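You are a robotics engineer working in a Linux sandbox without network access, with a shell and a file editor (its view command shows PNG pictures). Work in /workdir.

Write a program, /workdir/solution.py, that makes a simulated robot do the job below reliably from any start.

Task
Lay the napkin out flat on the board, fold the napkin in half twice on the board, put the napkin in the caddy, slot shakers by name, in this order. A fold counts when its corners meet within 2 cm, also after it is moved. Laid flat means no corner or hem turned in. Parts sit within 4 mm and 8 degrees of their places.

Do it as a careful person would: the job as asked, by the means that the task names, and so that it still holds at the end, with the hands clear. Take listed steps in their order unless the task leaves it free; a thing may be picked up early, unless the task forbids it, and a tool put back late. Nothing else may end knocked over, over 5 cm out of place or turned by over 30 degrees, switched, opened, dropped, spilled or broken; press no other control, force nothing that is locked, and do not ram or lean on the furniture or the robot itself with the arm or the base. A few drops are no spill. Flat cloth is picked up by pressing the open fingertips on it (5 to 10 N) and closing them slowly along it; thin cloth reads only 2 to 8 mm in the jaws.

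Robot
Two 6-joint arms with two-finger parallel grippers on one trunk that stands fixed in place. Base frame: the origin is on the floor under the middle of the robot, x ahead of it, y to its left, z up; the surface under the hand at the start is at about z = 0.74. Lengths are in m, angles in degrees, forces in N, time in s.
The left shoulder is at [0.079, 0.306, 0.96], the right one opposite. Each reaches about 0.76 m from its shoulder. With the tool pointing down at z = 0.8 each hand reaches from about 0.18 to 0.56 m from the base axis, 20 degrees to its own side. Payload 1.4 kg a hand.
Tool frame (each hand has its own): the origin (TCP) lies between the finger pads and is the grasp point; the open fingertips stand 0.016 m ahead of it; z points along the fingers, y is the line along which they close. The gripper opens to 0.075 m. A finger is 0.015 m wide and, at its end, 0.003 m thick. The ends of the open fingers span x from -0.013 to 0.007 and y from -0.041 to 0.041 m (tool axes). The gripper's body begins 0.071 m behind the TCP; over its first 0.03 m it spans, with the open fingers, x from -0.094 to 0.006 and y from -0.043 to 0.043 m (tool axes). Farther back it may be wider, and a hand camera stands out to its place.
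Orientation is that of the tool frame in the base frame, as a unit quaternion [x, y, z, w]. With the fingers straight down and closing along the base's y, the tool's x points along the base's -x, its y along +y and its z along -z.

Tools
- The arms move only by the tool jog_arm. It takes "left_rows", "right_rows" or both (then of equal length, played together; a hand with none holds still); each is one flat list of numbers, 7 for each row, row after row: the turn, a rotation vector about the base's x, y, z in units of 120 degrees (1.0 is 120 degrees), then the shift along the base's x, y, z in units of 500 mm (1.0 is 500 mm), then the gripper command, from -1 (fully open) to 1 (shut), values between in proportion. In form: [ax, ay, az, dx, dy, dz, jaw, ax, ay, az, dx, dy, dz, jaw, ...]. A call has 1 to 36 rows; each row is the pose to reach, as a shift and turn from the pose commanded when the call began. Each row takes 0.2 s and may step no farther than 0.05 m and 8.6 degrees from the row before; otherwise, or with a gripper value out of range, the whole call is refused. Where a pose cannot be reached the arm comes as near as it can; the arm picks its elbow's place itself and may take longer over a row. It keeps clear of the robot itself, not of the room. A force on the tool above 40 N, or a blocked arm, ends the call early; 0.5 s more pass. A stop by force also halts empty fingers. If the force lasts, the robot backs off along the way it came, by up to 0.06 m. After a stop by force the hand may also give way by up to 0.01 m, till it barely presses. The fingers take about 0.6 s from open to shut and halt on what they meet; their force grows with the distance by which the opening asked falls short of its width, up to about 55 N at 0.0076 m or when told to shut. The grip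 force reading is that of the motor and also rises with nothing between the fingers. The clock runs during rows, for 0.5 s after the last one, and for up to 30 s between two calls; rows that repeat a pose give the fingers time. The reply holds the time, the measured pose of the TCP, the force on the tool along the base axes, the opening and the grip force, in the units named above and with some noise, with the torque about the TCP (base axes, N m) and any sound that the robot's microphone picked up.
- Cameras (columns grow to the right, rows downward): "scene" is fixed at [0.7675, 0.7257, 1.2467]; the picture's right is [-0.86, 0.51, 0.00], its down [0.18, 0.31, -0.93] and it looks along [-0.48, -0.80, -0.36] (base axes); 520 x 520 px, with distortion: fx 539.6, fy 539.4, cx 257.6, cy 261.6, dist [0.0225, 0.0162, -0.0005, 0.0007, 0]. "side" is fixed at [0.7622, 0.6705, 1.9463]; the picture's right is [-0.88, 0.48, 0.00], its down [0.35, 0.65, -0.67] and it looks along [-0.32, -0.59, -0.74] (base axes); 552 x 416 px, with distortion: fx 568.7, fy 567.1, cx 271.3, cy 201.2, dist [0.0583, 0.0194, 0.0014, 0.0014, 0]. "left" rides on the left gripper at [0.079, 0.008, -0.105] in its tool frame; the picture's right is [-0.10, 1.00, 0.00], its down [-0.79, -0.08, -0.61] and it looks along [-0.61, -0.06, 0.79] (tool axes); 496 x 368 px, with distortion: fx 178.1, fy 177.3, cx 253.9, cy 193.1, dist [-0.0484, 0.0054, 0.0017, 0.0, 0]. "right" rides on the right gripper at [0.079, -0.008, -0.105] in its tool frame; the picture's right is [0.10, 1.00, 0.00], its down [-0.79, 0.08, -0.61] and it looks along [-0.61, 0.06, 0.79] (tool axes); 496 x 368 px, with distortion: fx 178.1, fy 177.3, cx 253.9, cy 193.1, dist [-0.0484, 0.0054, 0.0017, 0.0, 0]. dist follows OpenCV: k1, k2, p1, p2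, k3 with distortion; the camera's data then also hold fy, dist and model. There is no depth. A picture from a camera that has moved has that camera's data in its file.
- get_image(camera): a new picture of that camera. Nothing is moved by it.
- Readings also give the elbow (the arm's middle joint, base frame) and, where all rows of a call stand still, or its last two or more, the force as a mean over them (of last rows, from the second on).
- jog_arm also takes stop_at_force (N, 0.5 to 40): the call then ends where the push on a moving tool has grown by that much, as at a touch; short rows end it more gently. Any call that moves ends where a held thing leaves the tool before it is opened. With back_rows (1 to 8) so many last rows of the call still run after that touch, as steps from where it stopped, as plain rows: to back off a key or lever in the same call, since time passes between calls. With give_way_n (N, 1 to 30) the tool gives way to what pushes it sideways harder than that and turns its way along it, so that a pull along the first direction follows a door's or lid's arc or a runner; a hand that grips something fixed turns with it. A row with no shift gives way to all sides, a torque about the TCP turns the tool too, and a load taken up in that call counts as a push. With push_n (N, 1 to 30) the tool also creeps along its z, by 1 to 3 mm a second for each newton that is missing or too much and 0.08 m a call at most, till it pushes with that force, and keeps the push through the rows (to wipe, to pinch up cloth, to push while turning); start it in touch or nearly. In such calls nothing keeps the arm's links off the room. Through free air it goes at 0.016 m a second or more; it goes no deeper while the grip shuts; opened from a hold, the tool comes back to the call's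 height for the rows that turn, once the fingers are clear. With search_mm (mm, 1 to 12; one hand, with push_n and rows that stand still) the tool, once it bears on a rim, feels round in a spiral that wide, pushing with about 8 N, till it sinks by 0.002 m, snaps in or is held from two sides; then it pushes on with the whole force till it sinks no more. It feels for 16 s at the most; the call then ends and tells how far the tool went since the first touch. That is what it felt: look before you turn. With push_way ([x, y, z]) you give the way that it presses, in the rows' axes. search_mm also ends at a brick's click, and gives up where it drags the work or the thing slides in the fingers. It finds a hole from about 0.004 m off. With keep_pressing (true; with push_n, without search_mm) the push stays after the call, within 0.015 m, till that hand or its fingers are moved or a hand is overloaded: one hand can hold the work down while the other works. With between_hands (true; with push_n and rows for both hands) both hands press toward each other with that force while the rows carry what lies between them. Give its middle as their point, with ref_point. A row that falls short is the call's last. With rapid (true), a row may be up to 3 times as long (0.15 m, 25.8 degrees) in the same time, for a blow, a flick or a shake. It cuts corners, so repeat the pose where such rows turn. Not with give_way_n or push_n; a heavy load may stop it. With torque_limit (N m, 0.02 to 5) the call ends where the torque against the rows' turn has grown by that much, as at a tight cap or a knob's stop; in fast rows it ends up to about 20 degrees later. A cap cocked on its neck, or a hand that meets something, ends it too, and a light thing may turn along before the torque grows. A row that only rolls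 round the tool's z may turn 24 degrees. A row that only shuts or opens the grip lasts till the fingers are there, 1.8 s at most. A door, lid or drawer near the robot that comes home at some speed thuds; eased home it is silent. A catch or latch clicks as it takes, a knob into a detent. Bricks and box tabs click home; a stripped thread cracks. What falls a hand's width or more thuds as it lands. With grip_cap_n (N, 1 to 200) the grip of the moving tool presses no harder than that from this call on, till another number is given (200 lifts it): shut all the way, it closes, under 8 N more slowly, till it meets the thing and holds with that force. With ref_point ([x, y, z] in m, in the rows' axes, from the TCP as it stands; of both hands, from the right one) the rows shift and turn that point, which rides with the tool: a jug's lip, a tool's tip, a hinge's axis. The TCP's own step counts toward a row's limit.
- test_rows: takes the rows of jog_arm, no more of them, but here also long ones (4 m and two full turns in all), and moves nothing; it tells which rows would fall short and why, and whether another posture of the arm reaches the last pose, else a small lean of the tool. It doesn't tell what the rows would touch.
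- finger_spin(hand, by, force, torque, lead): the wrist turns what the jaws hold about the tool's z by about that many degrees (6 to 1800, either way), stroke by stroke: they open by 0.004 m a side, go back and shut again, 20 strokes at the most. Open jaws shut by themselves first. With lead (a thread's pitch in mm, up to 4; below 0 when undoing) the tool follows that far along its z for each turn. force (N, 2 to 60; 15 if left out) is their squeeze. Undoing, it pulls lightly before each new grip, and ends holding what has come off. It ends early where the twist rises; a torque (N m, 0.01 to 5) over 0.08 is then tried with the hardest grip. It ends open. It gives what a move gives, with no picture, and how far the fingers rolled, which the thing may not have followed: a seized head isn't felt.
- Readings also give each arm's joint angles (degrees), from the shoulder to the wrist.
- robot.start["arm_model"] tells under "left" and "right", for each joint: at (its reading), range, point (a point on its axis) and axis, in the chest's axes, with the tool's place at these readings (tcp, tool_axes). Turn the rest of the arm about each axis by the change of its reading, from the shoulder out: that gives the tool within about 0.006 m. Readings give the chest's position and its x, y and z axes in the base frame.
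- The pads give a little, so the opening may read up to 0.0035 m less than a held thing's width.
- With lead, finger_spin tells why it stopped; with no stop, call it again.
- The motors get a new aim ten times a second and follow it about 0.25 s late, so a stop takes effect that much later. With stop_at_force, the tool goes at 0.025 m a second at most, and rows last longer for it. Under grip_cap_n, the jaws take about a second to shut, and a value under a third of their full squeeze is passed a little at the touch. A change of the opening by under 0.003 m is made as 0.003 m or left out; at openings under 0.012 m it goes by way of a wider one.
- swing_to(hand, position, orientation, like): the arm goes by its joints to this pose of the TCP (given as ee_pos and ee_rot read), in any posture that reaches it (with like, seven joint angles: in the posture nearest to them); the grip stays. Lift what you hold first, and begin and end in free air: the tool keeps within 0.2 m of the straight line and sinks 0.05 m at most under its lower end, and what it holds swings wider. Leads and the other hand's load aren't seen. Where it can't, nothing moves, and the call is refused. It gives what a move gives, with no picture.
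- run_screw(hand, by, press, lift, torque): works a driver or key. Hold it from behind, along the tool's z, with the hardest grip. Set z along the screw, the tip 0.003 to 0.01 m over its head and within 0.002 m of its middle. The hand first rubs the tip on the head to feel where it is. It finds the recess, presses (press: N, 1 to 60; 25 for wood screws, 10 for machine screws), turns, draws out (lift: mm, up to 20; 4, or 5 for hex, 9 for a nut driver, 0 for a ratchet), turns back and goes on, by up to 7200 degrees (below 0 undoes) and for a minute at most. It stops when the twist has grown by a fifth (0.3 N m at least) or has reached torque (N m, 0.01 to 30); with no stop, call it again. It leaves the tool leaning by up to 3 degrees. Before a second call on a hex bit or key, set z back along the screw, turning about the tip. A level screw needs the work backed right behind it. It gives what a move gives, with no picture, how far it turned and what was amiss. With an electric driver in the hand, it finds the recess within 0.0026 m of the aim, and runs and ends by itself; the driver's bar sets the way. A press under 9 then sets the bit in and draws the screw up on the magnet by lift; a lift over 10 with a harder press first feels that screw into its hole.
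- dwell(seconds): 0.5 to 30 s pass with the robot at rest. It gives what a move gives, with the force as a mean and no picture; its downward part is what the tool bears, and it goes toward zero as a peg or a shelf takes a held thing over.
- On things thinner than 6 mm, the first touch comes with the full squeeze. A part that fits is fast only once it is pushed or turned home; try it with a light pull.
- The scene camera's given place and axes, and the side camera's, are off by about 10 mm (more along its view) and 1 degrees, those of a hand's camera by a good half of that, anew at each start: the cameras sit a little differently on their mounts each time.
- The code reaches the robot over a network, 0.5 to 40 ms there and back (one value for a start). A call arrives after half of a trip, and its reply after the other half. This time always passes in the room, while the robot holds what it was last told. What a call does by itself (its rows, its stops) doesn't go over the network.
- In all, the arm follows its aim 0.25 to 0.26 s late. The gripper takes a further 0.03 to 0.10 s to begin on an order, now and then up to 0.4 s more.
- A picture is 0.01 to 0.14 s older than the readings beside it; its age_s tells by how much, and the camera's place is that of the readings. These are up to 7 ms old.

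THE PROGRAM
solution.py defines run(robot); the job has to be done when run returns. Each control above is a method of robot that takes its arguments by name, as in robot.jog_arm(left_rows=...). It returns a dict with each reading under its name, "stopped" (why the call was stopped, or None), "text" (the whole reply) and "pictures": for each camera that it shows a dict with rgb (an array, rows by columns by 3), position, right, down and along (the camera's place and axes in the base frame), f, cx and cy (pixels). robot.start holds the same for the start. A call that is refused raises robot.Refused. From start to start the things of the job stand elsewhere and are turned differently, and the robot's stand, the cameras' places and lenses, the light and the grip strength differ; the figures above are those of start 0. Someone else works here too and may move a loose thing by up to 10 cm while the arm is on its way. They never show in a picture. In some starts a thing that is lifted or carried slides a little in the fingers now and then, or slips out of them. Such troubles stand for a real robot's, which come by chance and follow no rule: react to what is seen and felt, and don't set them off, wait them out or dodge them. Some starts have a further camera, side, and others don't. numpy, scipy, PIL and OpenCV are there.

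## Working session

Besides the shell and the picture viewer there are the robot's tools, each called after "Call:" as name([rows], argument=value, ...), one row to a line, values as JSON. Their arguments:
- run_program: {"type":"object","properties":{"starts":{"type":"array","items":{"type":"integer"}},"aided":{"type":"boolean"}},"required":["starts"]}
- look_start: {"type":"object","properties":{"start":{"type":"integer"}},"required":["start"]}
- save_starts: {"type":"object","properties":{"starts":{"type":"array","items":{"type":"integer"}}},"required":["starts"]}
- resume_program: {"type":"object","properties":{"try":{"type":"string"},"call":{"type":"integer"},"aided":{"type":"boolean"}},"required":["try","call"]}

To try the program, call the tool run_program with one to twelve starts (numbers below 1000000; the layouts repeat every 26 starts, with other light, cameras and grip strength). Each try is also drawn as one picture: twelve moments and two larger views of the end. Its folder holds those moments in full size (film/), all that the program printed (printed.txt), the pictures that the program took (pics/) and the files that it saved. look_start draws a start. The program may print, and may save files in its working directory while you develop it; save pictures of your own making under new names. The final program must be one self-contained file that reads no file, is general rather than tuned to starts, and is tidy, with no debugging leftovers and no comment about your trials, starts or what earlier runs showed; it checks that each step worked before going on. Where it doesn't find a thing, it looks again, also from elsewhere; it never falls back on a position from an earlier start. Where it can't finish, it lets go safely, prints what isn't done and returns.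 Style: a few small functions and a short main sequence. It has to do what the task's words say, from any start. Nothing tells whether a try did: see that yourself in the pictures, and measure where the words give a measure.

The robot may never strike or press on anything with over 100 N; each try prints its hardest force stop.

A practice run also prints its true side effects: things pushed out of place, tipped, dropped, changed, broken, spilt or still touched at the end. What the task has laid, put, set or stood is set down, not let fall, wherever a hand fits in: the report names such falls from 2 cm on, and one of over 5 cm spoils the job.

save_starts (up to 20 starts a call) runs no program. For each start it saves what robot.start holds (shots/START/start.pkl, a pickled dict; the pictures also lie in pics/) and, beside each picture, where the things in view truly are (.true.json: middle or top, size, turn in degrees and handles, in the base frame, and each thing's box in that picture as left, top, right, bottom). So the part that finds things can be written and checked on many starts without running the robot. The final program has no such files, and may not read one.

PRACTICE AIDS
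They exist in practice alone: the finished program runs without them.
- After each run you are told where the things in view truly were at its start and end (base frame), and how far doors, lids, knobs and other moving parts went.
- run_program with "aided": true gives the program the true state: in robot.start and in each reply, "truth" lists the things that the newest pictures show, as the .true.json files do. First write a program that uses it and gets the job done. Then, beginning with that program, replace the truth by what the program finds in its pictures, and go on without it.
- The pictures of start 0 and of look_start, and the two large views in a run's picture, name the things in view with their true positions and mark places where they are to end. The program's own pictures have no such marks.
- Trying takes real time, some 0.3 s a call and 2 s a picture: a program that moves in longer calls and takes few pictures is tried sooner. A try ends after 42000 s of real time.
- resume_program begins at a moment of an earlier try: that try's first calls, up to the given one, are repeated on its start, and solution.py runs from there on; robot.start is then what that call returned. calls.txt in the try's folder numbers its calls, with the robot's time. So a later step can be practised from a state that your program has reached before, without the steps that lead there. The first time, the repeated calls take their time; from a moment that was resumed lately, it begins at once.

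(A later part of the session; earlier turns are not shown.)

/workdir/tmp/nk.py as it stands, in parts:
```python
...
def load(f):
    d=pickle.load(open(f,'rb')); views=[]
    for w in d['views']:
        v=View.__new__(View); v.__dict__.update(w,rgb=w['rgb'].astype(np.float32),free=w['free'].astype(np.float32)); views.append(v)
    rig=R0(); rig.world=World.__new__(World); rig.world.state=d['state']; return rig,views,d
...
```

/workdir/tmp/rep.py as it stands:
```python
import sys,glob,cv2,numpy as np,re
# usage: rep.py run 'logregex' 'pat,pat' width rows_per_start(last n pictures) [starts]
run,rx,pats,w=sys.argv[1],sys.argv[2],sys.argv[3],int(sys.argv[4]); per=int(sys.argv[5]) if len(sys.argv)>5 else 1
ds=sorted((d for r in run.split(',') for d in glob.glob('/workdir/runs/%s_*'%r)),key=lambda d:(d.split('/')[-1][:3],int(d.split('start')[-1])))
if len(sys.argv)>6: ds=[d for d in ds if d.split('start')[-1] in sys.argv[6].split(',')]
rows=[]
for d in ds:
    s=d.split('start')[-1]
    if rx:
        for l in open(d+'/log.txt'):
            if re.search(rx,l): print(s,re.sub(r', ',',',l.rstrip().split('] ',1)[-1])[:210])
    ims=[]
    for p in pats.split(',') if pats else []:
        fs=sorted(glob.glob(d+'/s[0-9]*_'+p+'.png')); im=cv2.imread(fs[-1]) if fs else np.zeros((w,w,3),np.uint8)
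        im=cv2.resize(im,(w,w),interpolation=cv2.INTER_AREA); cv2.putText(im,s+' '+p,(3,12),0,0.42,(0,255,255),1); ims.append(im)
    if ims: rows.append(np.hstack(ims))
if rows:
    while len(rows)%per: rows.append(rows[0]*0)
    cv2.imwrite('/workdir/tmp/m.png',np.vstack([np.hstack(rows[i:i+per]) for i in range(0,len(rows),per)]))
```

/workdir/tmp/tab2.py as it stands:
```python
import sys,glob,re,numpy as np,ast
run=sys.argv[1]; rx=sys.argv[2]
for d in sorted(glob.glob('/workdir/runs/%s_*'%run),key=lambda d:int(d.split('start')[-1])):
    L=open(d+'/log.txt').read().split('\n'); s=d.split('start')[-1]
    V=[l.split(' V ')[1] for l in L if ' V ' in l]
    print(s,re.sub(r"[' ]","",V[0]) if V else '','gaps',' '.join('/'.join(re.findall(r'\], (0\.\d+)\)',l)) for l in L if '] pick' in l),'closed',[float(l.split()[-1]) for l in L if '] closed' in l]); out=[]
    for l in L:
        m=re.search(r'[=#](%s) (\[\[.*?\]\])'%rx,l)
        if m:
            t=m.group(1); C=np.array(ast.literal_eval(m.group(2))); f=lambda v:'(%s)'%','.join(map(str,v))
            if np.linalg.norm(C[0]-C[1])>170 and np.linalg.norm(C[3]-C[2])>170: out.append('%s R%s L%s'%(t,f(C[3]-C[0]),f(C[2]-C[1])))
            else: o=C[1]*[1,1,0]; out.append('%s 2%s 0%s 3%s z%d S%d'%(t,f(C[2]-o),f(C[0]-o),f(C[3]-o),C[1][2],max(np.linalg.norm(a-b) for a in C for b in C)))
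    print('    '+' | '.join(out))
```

View /workdir/tmp/m.png

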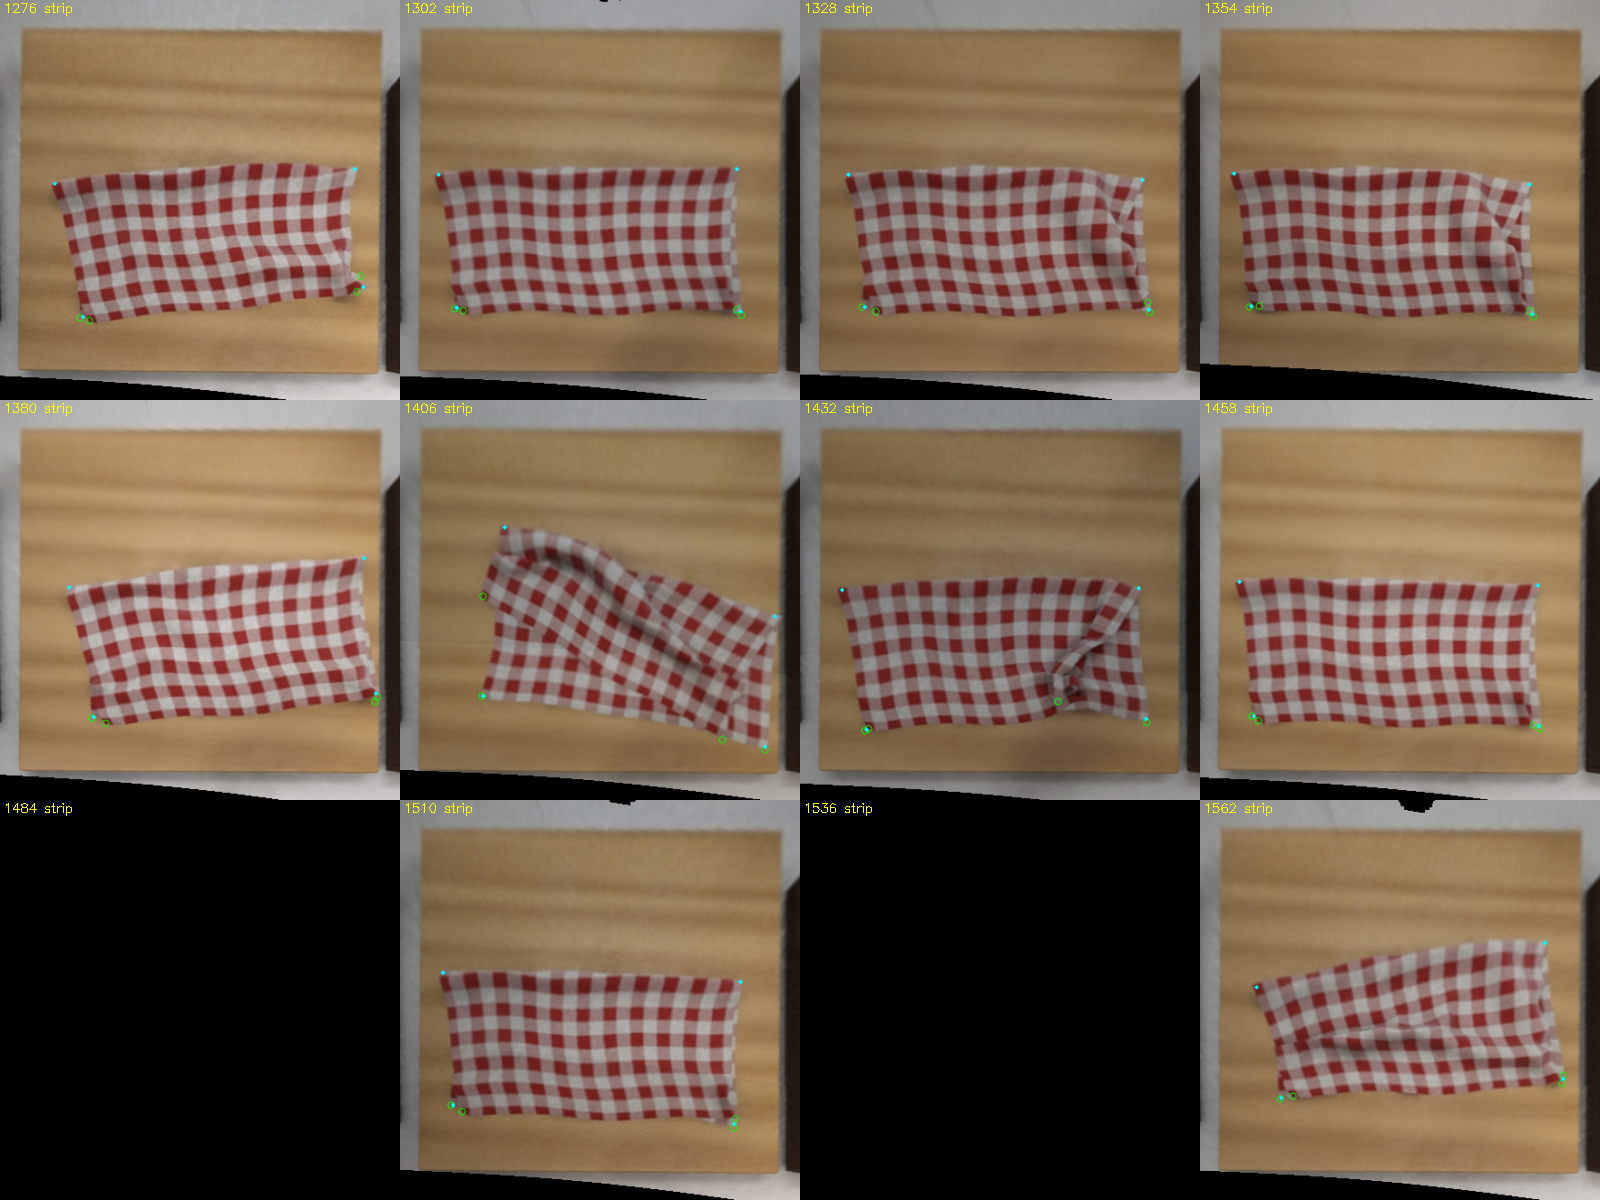

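```bash
cd /workdir; python3 tmp/tab2.py 095 'placed|strip' | cut -c1-170; python3 tmp/tab2.py 096 'placed|strip' | cut -c1-170;  python3 tmp/tab2.py 098 'placed|strip' | cut -c1-170; python3 tmp/rep.py 095 '' 'strip' 330 4
```

```text
28 {l:(diag,0.027,0),r:(diag,0.042,0),d:0.045} gaps 0.0017/0.0019 0.0077 closed []
    placed R(33,35,11) L(23,-23,12) | strip R(16,29,1) L(-1,-2,0)
54 {l:(diag,0.042,0),r:(diag,0.056,0),d:0.045,h:0.025} gaps 0.0022/0.0022 0.0022 closed []
    placed R(43,41,16) L(29,-34,13) | strip R(37,37,4) L(11,-15,1)
80 {l:(diag,0.027,0),r:(diag,0.018,0),d:0.035} gaps 0.0018/0.0014 0.0023 closed []
    placed R(23,13,22) L(19,-26,15) | strip R(11,3,9) L(0,-2,1)
106 {l:(side,0.03,0.015),r:(side,0.03,0.015),d:0.055} gaps 0.0021/0.0021 0.0042 closed []
    placed R(3,21,13) L(-3,-31,12) | strip R(-1,11,0) L(-1,-14,0)
132 {l:(side,0.045,0.015),r:(side,0.045,0.015),d:0.045,h:0.035} gaps 0.0022/0.0022 0.0022 closed []
    placed R(5,44,5) L(-9,-41,20) | strip R(7,43,1) L(3,-15,1)
158 {l:(near,0.045,0.015),r:(near,0.045,0.015),d:0.065,slope:0.005} gaps  closed []
    
184 {l:(near,0.045,0.045),r:(near,0.045,0.045),d:0.045,rows:1} gaps 0.0571/0.0571 0.002 closed []
    strip R(-315,12,-1) L(-314,8,0)
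210 {l:(near,0.03,0.03),r:(near,0.03,0.03),d:0.045,rows:10} gaps 0.0021/0.0021 0.0031 closed []
    placed R(21,3,12) L(28,-5,10) | strip R(15,3,3) L(6,-5,16)
236 {l:(ridge,0.05,0.025),r:(ridge,0.05,0.025),d:0.045,end:-25} gaps 0.0019/0.0019 0.0034 closed []
    placed R(0,3,16) L(-4,-8,21) | strip R(-19,-2,2) L(-7,-8,1)
262 {l:(ridge,0.04,0.04),r:(ridge,0.04,0.04),d:0.045,end:25} gaps 0.0019/0.0011 0.0034 closed []
    placed R(8,13,18) L(-6,-15,18) | strip R(1,-2,7) L(-19,-24,0)
288 {l:(side,0.045,0.035),r:(side,0.045,0.035),d:0.028,slope:0.003} gaps 0.0023/0.0023 0.002 closed []
    placed R(38,20,9) L(6,-16,23) | strip R(24,10,1) L(-9,5,9)
314 {l:(diag,0.027,0),r:(diag,0.027,0),wide1:1,h1:0.03,d:0.045,k:0.6} gaps 0.0019/0.0021 0.0029 closed []
    placed R(23,18,28) L(23,-27,27) | strip R(14,8,1) L(-7,-3,0)
340 {r:(diag,0.018,0),d:0.035} gaps 0.0017/0.0014 0.0024 closed []
    placed R(15,17,23) L(21,-20,11) | strip R(10,6,9) L(6,-7,1)
366 {r:(diag,0.022,0),d:0.03} gaps 0.0017/0.0017 0.0085 closed []
    placed R(30,27,16) L(30,-22,12) | strip R(28,16,6) L(14,-17,24)
392 {r:(diag,0.014,0),d:0.025} gaps 0.0017/0.0017 0.0017 closed []
    placed R(19,14,16) L(21,-24,11) | strip R(11,7,10) L(20,-8,9)
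418 {r:(ridge,0.045,0.012),d:0.035,sweep:1} gaps 0.0016/0.0021 0.0028 closed []
    placed R(9,8,18) L(20,-21,10) | strip R(8,5,1) L(0,-12,1)
444 {r:(ridge,0.05,0.025),d:0.03,sweep:1} gaps 0.0017/0.0024 0.0024 closed []
    placed R(17,34,31) L(26,-19,11) | strip R(17,19,29) L(12,-6,1)
470 {r:(ridge,0.04,0.04),d:0.025,sweep:1} gaps 0.0018/0.0015 0.0013 closed []
    placed R(12,7,14) L(16,-20,12) | strip R(11,4,3) L(5,-7,1)
496 {r:(diag,0.018,0),d:0.035,end:-30} gaps 0.002/0.0004 0.002 closed []
    strip R(-301,16,6) L(-302,-2,0)
522 {r:(diag,0.022,25),d:0.03,end:-30} gaps 0.0019/0.0015 0.0022 closed []
    placed R(32,16,19) L(21,-23,12) | strip R(29,4,13) L(9,-8,13)
548 {r:(diag,0.022,-25),d:0.03,f:0.35} gaps 0.0019/0.0016 0.0016 closed []
    placed R(15,28,16) L(26,-20,13) | strip R(12,14,8) L(8,-3,1)
574 {r:(ridge,0.06,0.02),d:0.03,f:0.65} gaps 0.0018/0.0021 0.0024 closed []
    placed R(16,13,30) L(24,-19,11) | strip R(8,7,5) L(3,-8,1)
600 {r:(diag,0.014,0),d:0.045,sweep:1} gaps 0.002/0.0013 0.0017 closed []
    placed R(230,62,8) L(42,-19,13) | strip R(239,50,9) L(43,-61,0)
626 {r:(diag,0.033,0),d:0.03,h:0.03} gaps 0.0017/0.0017 0.002 closed []
    placed R(30,24,11) L(19,-23,10) | strip R(25,20,0) L(1,-10,7)
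964 {} gaps 0.0022/0.0022 0.0022 closed []
    strip R(-29,48,0) L(-10,22,5)
990 {sign:1} gaps 0.002/0.002 0.0024 closed []
    strip R(-31,14,0) L(-20,16,0)
1016 {bite:0.035,bite2:0.07} gaps 0.0018/0.0014 0.0066 closed []
    strip R(17,26,0) L(-4,25,1)
1042 {sign:1,bite:0.035,bite2:0.07} gaps 0.0016/0.0018 0.0071 closed []
    strip R(-5,8,1) L(-9,6,0)
1068 {inset:0.05,f:0.5} gaps 0.0018/0.0018 0.0025 closed []
    strip R(16,21,-1) L(-3,26,3)
1094 {sign:1,inset:0.05,f:0.5} gaps 0.0021/0.0018 0.0021 closed []
    strip R(-19,26,0) L(18,24,0)
1120 {inset:0.012,pull:0.003} gaps 0.0023/0.0023 0.0027 closed []
    strip R(-22,40,-2) L(-4,22,3)
1146 {sign:1,inset:0.012,pull:-0.005,f:0.35} gaps 0.0018/0.0016 0.0022 closed []
    strip R(-10,18,0) L(-6,17,0)
1172 {extra:0.09,dwell:1,f:0.35} gaps 0.0017/0.002 0.0078 closed []
    strip R(-14,46,0) L(-12,16,2)
1198 {sign:1,extra:0.07,dwell:1} gaps 0.002/0.0016 0.0024 closed []
    strip R(-49,30,0) L(-2,28,0)
1224 {speed:0.22,bite:0.07} gaps  closed []
    
1250 {sign:1,speed:0.06} gaps  closed []
    
```

View /workdir/tmp/m.png

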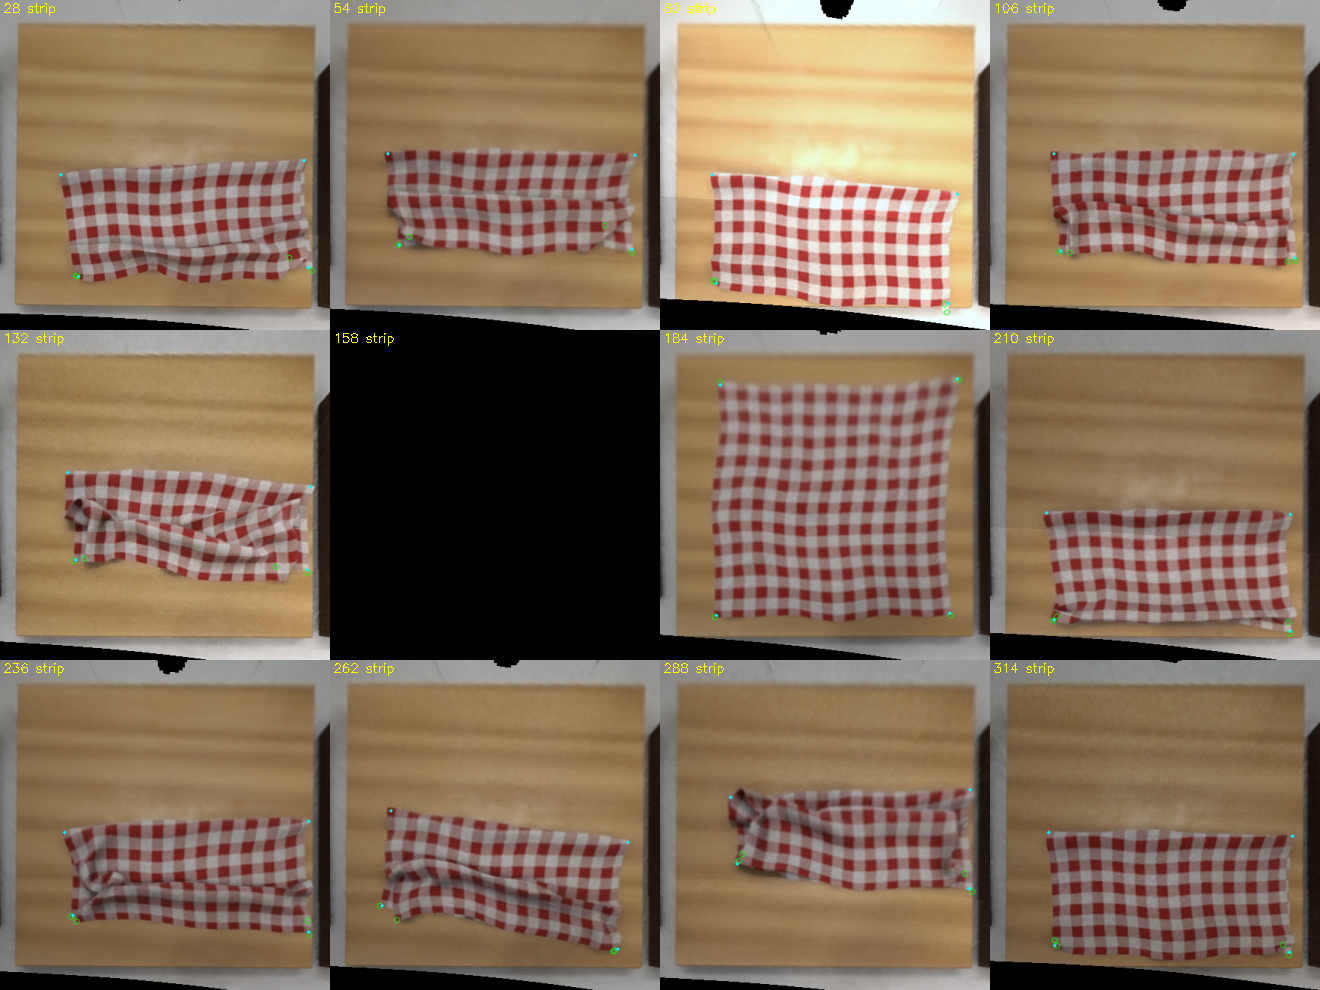

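```bash
cd /workdir; for r in 089 090 091; do grep -E 'V |variant|#placed|#opened|flipped' runs/${r}_*/log.txt | sed 's/, /,/g' | cut -c1-220; done; for r in 099 100 101; do grep -E 'V |variant|#down|#open|#swept|=end' runs/${r}_*/log.txt | sed 's/, /,/g' | cut -c1-200; done; python3 - <<'E'
import glob,cv2,numpy as np
rows=[]
for r,tags in [('089','low placed opened flipped'),('090','low placed opened flipped'),('091','low placed opened flipped'),('099','down open swept end'),('100','down open swept end'),('101','down open swept end')]:
    ims=[]
    for t in tags.split():
        fs=sorted(glob.glob('runs/%s_*/s*_%s*.png'%(r,t))); im=cv2.resize(cv2.imread(fs[-1]),(300,260)); cv2.putText(im,r+' '+t,(3,14),0,0.5,(0,255,255),1); ims.append(im)
    rows.append(np.hstack(ims))
cv2.imwrite('tmp/m.png',np.vstack(rows))
E
```

```text
[0 0s] variant run="065",k=-1,play=0.02,free=(0,3)
[23 182s] #placed [[40,157,1],[18,133,9],[14,-136,10],[47,-161,1]] tips [[17,138,12],[13,-136,12]] [0.0014,0.0017]
[26 184s] #opened [[41,156,1],[7,119,15],[5,-144,3],[46,-161,1]] tips [[17,138,10],[13,-134,13]] [0.03,0.0305]
[0 0s] variant run="065",k=-1,play=0.02,free=(0,3),yaw=-90
[24 182s] #placed [[54,158,1],[28,139,7],[31,-128,8],[69,-148,1]] tips [[26,142,10],[28,-131,11]] [0.0017,0.0017]
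[27 189s] #opened [[51,157,1],[23,141,12],[22,-139,3],[69,-148,1]] tips [[24,145,7],[29,-135,15]] [0.0302,0.0302]
[0 0s] variant run="082",k=1,play=0.09,heads=(45,90),tilts=(-15,30)
[25 309s] #placed [[47,-36,10],[-65,-138,15],[68,-21,1],[75,-12,1]] tips [[46,-35,12],[44,-151,12]] [0.0017,0.0027]
[28 316s] #opened [[42,-31,4],[-66,-137,15],[70,-25,0],[78,-16,2]] tips [[46,-32,10],[42,-156,8]] [0.0303,0.0303]
[0 0s] variant d=0.038
[0 0s] V {'d': 0.038}
[17 152s] #down [[-93,75,11],[-105,132,1],[-117,133,1],[-95,67,11]] tips [[-240,431,211],[-45,100,9]] [0.0,0.0023]
[20 154s] #open [[-98,55,15],[-107,110,1],[-118,111,1],[-99,47,16]] tips [[-240,431,211],[-46,86,18]] [0.0,0.0504]
[26 157s] #swept [[-91,137,17],[-88,192,1],[-100,196,1],[-87,131,17]] tips [[-240,431,211],[-44,166,23]] [0.0,0.0504]
[0 0s] variant d=0.03,slope=0
[0 0s] V {'d': 0.03,'slope': 0}
[18 153s] #down [[-93,87,4],[-104,132,1],[-112,137,1],[-106,128,35]] tips [[-240,431,210],[-45,109,11]] [0.0,0.0028]
[21 155s] #open [[-96,66,4],[-105,112,1],[-114,116,1],[-106,130,30]] tips [[-240,431,210],[-44,93,18]] [0.0,0.0499]
[27 158s] #swept [[-86,156,4],[-84,197,0],[-92,203,1],[-73,225,-11]] tips [[-240,431,210],[-45,174,22]] [0.0,0.0499]
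[0 0s] variant d=0.022,slope=0.004
[0 0s] V {'d': 0.022,'slope': 0.004}
[17 152s] #down [[-84,146,28],[-98,142,1],[-106,148,1],[-92,156,28]] tips [[-240,431,210],[-44,118,14]] [0.0,0.0016]
[20 154s] #open [[-92,132,7],[-102,117,0],[-110,122,1],[-101,142,1]] tips [[-240,431,210],[-46,104,18]] [0.0,0.0497]
[26 156s] #swept [[-70,217,7],[-84,205,0],[-91,213,0],[-76,229,-1]] tips [[-240,431,210],[-45,181,21]] [0.0,0.0497]
```

View /workdir/tmp/m.png

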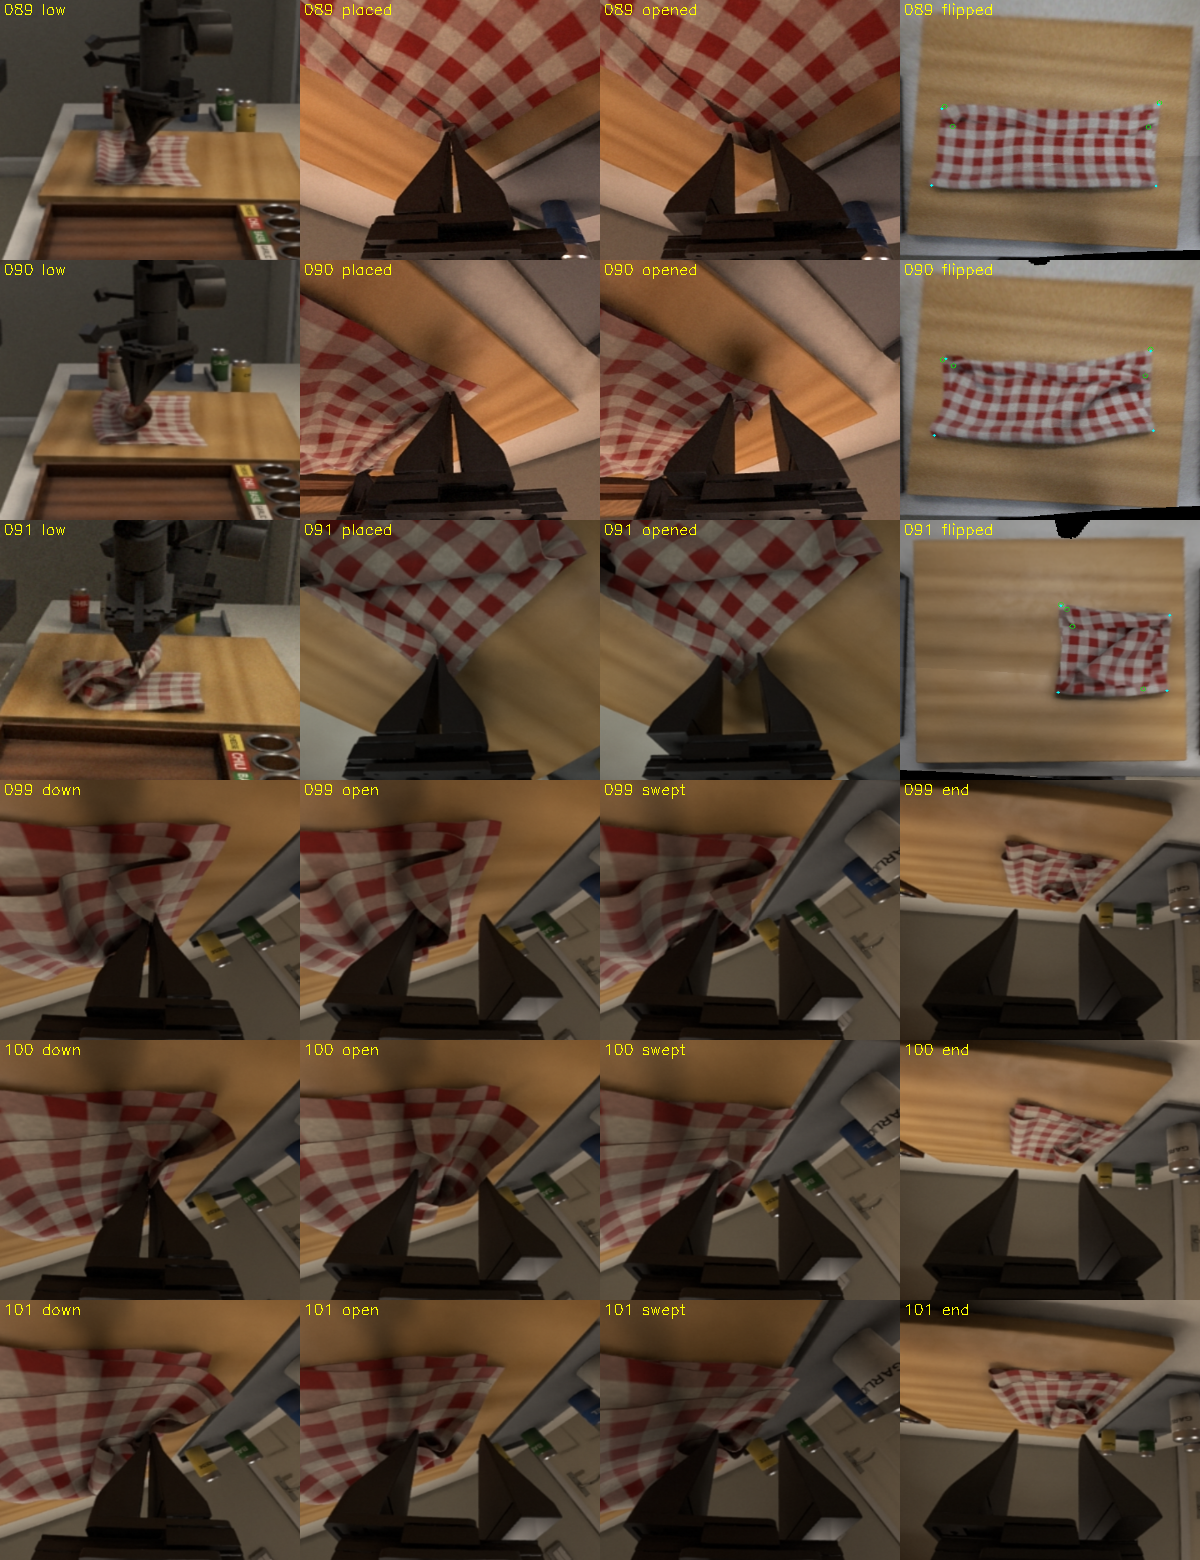

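```bash
cd /workdir; python3 tmp/tab2.py 096 'strip|held|down|open|square' | cut -c1-260; python3 tmp/rep.py 096 '' 'held,down,open,square' 210 2; cat exp/p9.py; grep -E '#|=' runs/101*/log.txt | sed 's/, /,/g'| cut -c1-200
```

```text
340 {r:(diag,0.018,0),d:0.035} gaps 0.0017/0.0014 0.0024 closed []
    strip R(10,6,9) L(6,-7,1) | held R(8,12,6) L(1,-11,1) | down 2(2,-10,2) 0(33,-85,43) 3(41,-69,42) z1 S100 | open 2(1,-10,2) 0(18,-103,14) 3(13,-62,29) z1 S105 | square 2(2,-10,2) 0(16,-99,15) 3(9,-56,18) z1 S101
366 {r:(diag,0.022,0),d:0.03} gaps 0.0017/0.0017 0.0085 closed []
    strip R(28,16,6) L(14,-17,24) | held R(18,13,39) L(5,-14,18) | down 2(6,-13,20) 0(69,-129,13) 3(66,-60,8) z1 S146 | open 2(6,-12,20) 0(69,-129,13) 3(63,-52,3) z1 S146 | square 2(6,-12,20) 0(69,-130,13) 3(63,-53,3) z1 S147
392 {r:(diag,0.014,0),d:0.025} gaps 0.0017/0.0017 0.0017 closed []
    strip R(11,7,10) L(20,-8,9) | held R(-3,10,-3) L(19,-6,8) | down 2(18,-6,8) 0(38,-14,6) 3(55,-43,2) z1 S69 | open 2(17,-6,8) 0(33,-12,8) 3(55,-44,2) z1 S70 | square 2(18,-7,8) 0(30,-10,8) 3(55,-43,2) z1 S69
418 {r:(ridge,0.045,0.012),d:0.035,sweep:1} gaps 0.0016/0.0021 0.0028 closed []
    strip R(8,5,1) L(0,-12,1) | held R(5,1,1) L(-3,-11,0) | down 2(-3,-11,1) 0(23,-83,4) 3(31,-84,3) z1 S89 | open 2(-2,-12,1) 0(20,-82,4) 3(30,-78,4) z1 S84 | square 2(-2,-12,2) 0(21,-80,4) 3(32,-76,4) z1 S82
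444 {r:(ridge,0.05,0.025),d:0.03,sweep:1} gaps 0.0017/0.0024 0.0024 closed []
    strip R(17,19,29) L(12,-6,1) | held R(9,39,50) L(11,-6,1) | down 2(10,-7,2) 0(34,-3,51) 3(58,11,2) z1 S60 | open 2(7,-7,2) 0(7,20,11) 3(43,15,3) z1 S45 | square 2(7,-6,2) 0(8,20,10) 3(43,15,3) z1 S45
470 {r:(ridge,0.04,0.04),d:0.025,sweep:1} gaps 0.0018/0.0015 0.0013 closed []
    strip R(11,4,3) L(5,-7,1) | held R(9,-2,1) L(2,-9,1) | down 2(-2,-8,1) 0(-78,-201,-21) 3(18,-1,29) z1 S227 | open 2(-2,-8,1) 0(-80,-200,-21) 3(34,20,15) z1 S250 | square 2(-2,-8,1) 0(-80,-200,-21) 3(34,20,15) z1 S250
496 {r:(diag,0.018,0),d:0.035,end:-30} gaps 0.002/0.0004 0.002 closed []
    strip R(-301,16,6) L(-302,-2,0) | held R(-284,3,6) L(-306,-12,0) | down R(-48,19,6) L(-310,-10,0) | open R(-47,19,6) L(-312,-21,0) | square R(-47,19,6) L(-312,-21,0)
522 {r:(diag,0.022,25),d:0.03,end:-30} gaps 0.0019/0.0015 0.0022 closed []
    strip R(29,4,13) L(9,-8,13) | held R(38,2,5) L(9,-8,14) | down 2(6,-7,11) 0(-65,-138,-21) 3(21,-44,19) z1 S154 | open 2(7,-7,12) 0(-67,-141,-22) 3(19,-49,13) z1 S157 | square 2(7,-7,12) 0(-66,-142,-22) 3(20,-49,13) z1 S158
548 {r:(diag,0.022,-25),d:0.03,f:0.35} gaps 0.0019/0.0016 0.0016 closed []
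    strip R(12,14,8) L(8,-3,1) | held R(7,6,11) L(8,-2,1) | down 2(7,0,2) 0(-37,-235,1) 3(17,-42,23) z1 S239 | open 2(5,-1,2) 0(-37,-235,1) 3(15,-5,24) z1 S237 | square 2(5,-1,2) 0(-37,-235,1) 3(8,-4,12) z1 S237
574 {r:(ridge,0.06,0.02),d:0.03,f:0.65} gaps 0.0018/0.0021 0.0024 closed []
    strip R(8,7,5) L(3,-8,1) | held R(0,0,8) L(3,-8,1) | down 2(2,-8,2) 0(90,-115,9) 3(64,-96,11) z1 S146 | open 2(2,-9,2) 0(64,-129,11) 3(48,-100,7) z1 S144 | square 2(2,-9,2) 0(59,-127,10) 3(44,-97,8) z1 S140
600 {r:(diag,0.014,0),d:0.045,sweep:1} gaps 0.002/0.0013 0.0017 closed []
    strip R(239,50,9) L(43,-61,0) | held R(196,55,8) L(42,-54,0) | down 2(40,-43,1) 0(49,-108,6) 3(139,-142,25) z1 S200 | open 2(38,-41,1) 0(67,-84,3) 3(132,-138,24) z1 S192 | square 2(37,-41,1) 0(66,-84,3) 3(131,-138,24) z1 S191
626 {r:(diag,0.033,0),d:0.03,h:0.03} gaps 0.0017/0.0017 0.002 closed []
    strip R(25,20,0) L(1,-10,7) | held R(17,23,-21) L(-2,-8,5) | down 2(-3,-5,4) 0(25,-81,64) 3(34,-54,36) z1 S105 | open 2(-4,-5,3) 0(-9,-76,3) 3(18,-55,13) z1 S76 | square 2(-3,-4,1) 0(-6,-72,4) 3(19,-24,20) z1 S72
def flip(rig, strip, V):
    TAG[0] = "fold2"; d, h = V.get("d", 0.038), V.get("h", 0.01); C = strip.corners; hand = "right"
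    along = unit(C[1] - C[2] + C[0] - C[3]); inward = np.cross(along, UP)
    start = strip.outline[np.linalg.norm(strip.outline - (C[2] + V.get("f", 0.42) * (C[3] - C[2])), axis=1).argmin()]
    start = start + V.get("skip", 0.007) * along
    pinch = hem_pinch(start - V.get("skip", 0.007) * along, -along, d + V.get("skip", 0.007), 0, V.get("slope", 0.002)); a = at_height(pinch.first, BOARD_Z)
    b = C[1] + ((start - C[2]) @ inward) * inward - (d + V.get("short", 0.006)) * along
    def shot(tag): snap2(tag, hand); probe(tag)
    if pick_up(rig, {hand: pinch}):
        shot("held")
        def P(t):
            mid, L = (a + b) / 2, (b - a) / 2
            return tool_pose(mid - L * np.cos(t) + (h + V.get("k", 0.9) * np.linalg.norm(L) * np.sin(t)) * UP, pinch.heading)
        rig.go({hand: [P(t) for t in np.radians([20, 45, 70, 90, 105, 120, 140])]}, 0.12); shot("top")
        rig.go({hand: [P(t) for t in np.radians([165, 180])]}, 0.1); rig.settle({hand: rig.eased(hand, P(np.pi))}, 0.002)
        shot("down")
        rig.jog({hand: pinch.rows(np.r_[0, np.linspace(0.013, 0.05, 4), 0.05, 0.05])}); shot("open")
        rig.go({hand: shifted(rig.tool(hand), 0.03 * along)}, 0.06); shot("half")
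        rig.go({hand: shifted(rig.tool(hand), 0.06 * along)}, 0.06); shot("swept")
    rig.go({hand: rig.viewing_pose(hand, C[1] + 0.07 * inward - 0.04 * along, 0.9, 0)}); snap2("end", hand); result(rig, "square")
def experiment(robot):
    rig = at_call(robot, "098", 89); V = variant(); log("V", V)
    flip(rig, saved_napkin(rig, "098", 89), V); log("clock", time.strftime("%H:%M:%S"))
[0 0s] variant d=0.022,slope=0.004
[8 144s] #held [[-84,-178,1],[-104,135,1],[-112,141,1],[-95,-175,1]] tips [[-240,431,210],[-28,-150,6]] [0.0,0.0039]
[11 148s] #top [[-108,61,51],[-104,135,1],[-112,141,1],[-114,60,51]] tips [[-240,431,210],[-53,84,76]] [0.0,0.0016]
[17 152s] #down [[-84,146,28],[-98,142,1],[-106,148,1],[-92,156,28]] tips [[-240,431,210],[-44,118,14]] [0.0,0.0016]
[20 154s] #open [[-92,132,7],[-102,117,0],[-110,122,1],[-101,142,1]] tips [[-240,431,210],[-46,104,18]] [0.0,0.0497]
[23 155s] #half [[-83,146,7],[-94,133,0],[-102,139,1],[-91,158,1]] tips [[-240,431,210],[-44,120,18]] [0.0,0.0499]
[26 156s] #swept [[-70,217,7],[-84,205,0],[-91,213,0],[-76,229,-1]] tips [[-240,431,210],[-45,181,21]] [0.0,0.0497]
[29 158s] =square [[-139,171,7],[-138,162,0],[-146,167,1],[-140,187,1]] pairs [[1,-16,6],[8,-5,-1]] spread 25 open 0.27 top 35
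```

View /workdir/tmp/m.png

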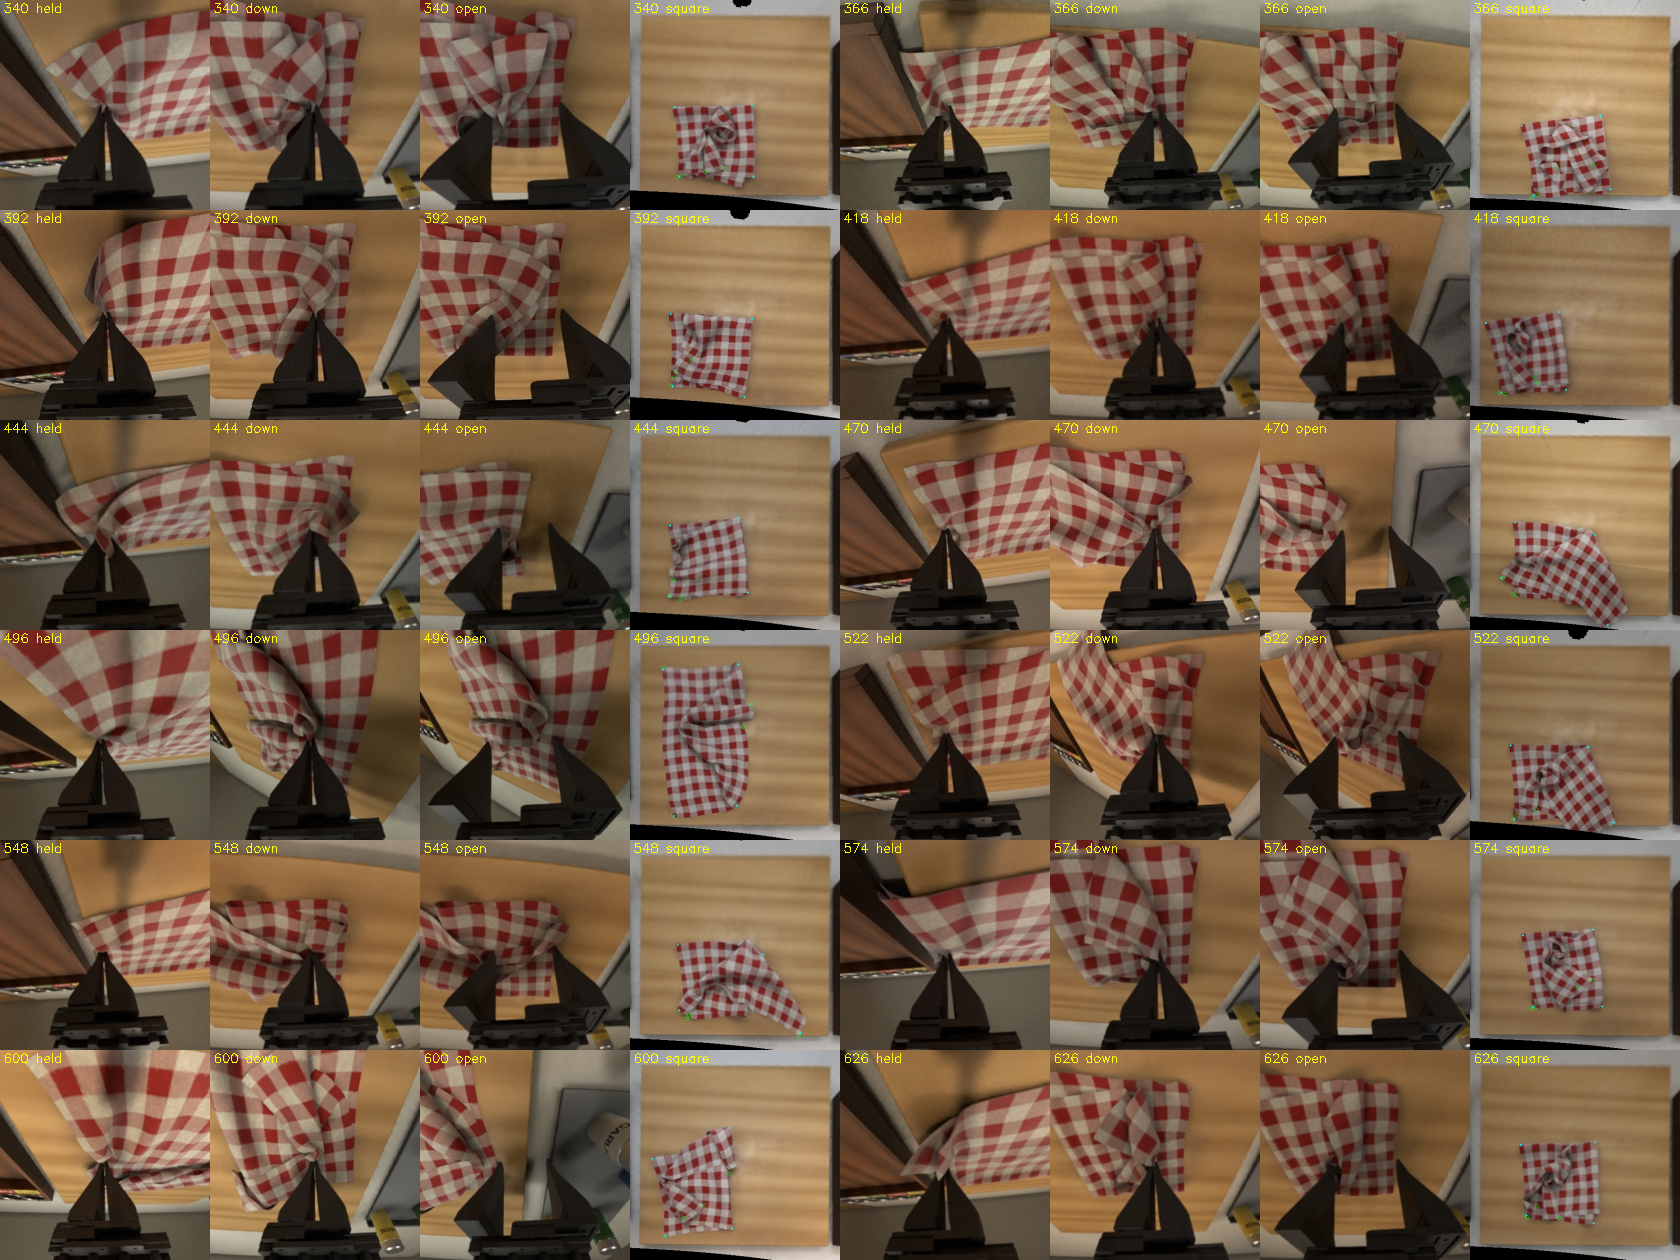

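```bash
cd /workdir; cat exp/q1.py; grep -l test_rows exp/*.py; for f in $(grep -l "would meet" runs/*/log.txt runs/*/printed.txt 2>/dev/null | head -3); do echo $f; grep -m3 "would meet" $f | cut -c1-700; done; python3 - <<'E'
import pickle
s=pickle.load(open('/workdir/shots/2/start.pkl','rb'))
import pprint; pprint.pprint(s['arm_model']['left'],width=200)
E
```

```text
def experiment(robot):
    rig = Rig(robot); h = "right"; A = rig.read_pose(h); base = rig.world.arms[h].base
    def test(P):
        rows = [float(v) for T in P for v in np.r_[np.degrees(rotvec_of(T[:3, :3] @ A[:3, :3].T)) / 120, (T - A)[:3, 3] / 0.5, 0]]
        return robot.r.test_rows(right_rows=rows)
    r = test([A]); log({k: v for k, v in r.items() if k != "truth"})
    r = test([tool_pose(at_height(base + 0.3 * AHEAD, 0.77), 0), tool_pose(at_height(base + 0.1 * AHEAD, 0.77), 0)]); log({k: v for k, v in r.items() if k != "truth"})
    for z in (0.77, 0.93, 1.08):
        for b in (0, -15):
          for head, tilt in ((0, 0), (0, -15), (0, -30), (0, 15), (45, 0), (-45, 0), (90, 0), (90, 20)):
            if b and head not in (0, 90): continue
            lo, hi, why = 0.08, 0.30, ""
            for _ in range(5):
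                m = (lo + hi) / 2
                t = test([tool_pose(at_height(base + k * direction(b), z), head, tilt) for k in (0.28, m)])["text"]
                if "short" in t or "meet" in t: lo, why = m, t
                else: hi = m
            log(z, b, head, tilt, "min r %.3f" % hi, "own model", rig.reaches(h, tool_pose(at_height(base + lo * direction(b), z), head, tilt)), why[why.find("row"):][:70].replace("\n", " "))
exp/e12.py
exp/e6.py
exp/f3.py
exp/q1.py
runs/010_start7/log.txt
[27 101s] left hand out of reach, approached as far as the arm can row 4 (row 4: the arm would meet the other arm; short by 0.004 m and 0.0 degrees)
[29 102s] left hand out of reach, approached as far as the arm can row 1 (row 1: the arm would meet the other arm; short by 0.011 m and 2.0 degrees)
[29 102s] right hand out of reach, approached as far as the arm can row 1 (row 1: the arm would meet the other arm; short by 0.011 m and 0.0 degrees)
runs/011_start24/log.txt
[21 29s] left hand out of reach, approached as far as the arm can row 12 (row 12: the arm would meet the other arm; short by 0.006 m and 0.0 degrees)
[22 30s] right hand out of reach, approached as far as the arm can row 1 (row 1: the arm would meet the other arm; short by 0.012 m and 0.0 degrees)
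[23 31s] right hand out of reach, approached as far as the arm can row 1 (row 1: the arm would meet the other arm; short by 0.015 m and 0.0 degrees)
runs/011_start3/log.txt
[22 30s] left hand out of reach, approached as far as the arm can row 5 (row 5: the arm would meet the other arm; short by 0.011 m and 0.0 degrees)
[22 30s] right hand out of reach, approached as far as the arm can row 5 (row 5: the arm would meet the other arm; short by 0.011 m and 0.0 degrees)
[23 30s] left hand out of reach, approached as far as the arm can row 1 (row 1: the arm would meet the other arm; short by 0.013 m and 1.0 degrees)
{'at': [-48.73, 3.0, 0.0, 103.38, 72.89, 90.72, -48.63],
 'axis': [[0.0, 0.0, -1.0], [-0.7516, 0.6596, 0.0], [0.0, 0.0, 0.0], [-0.7516, 0.6596, 0.0], [-0.7516, 0.6596, 0.0], [0.6595, 0.7516, 0.0126], [0.0012, -0.0177, 0.9998]],
 'point': [[0.06, 0.3, -0.0409], [0.0732, 0.315, 0.0], [0.0732, 0.315, 0.0], [0.0823, 0.3254, 0.2636], [0.2485, 0.5148, 0.2521], [0.2752, 0.5452, 0.1786], [0.2491, 0.5162, 0.1428]],
 'range': [[-148.0, 173.0], [-88.0, 118.0], [0.0, 0.0], [2.0, 175.0], [-88.0, 88.0], [2.0, 178.0], [-118.0, 118.0]],
 'slides': [False, False, False, False, False, False, False],
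 'tcp': [0.2049, 0.5184, 0.0119],
 'tool_axes': [[-1.0, -0.0018, 0.0011], [-0.0018, 0.9998, 0.0177], [-0.0012, 0.0177, -0.9998]]}
```

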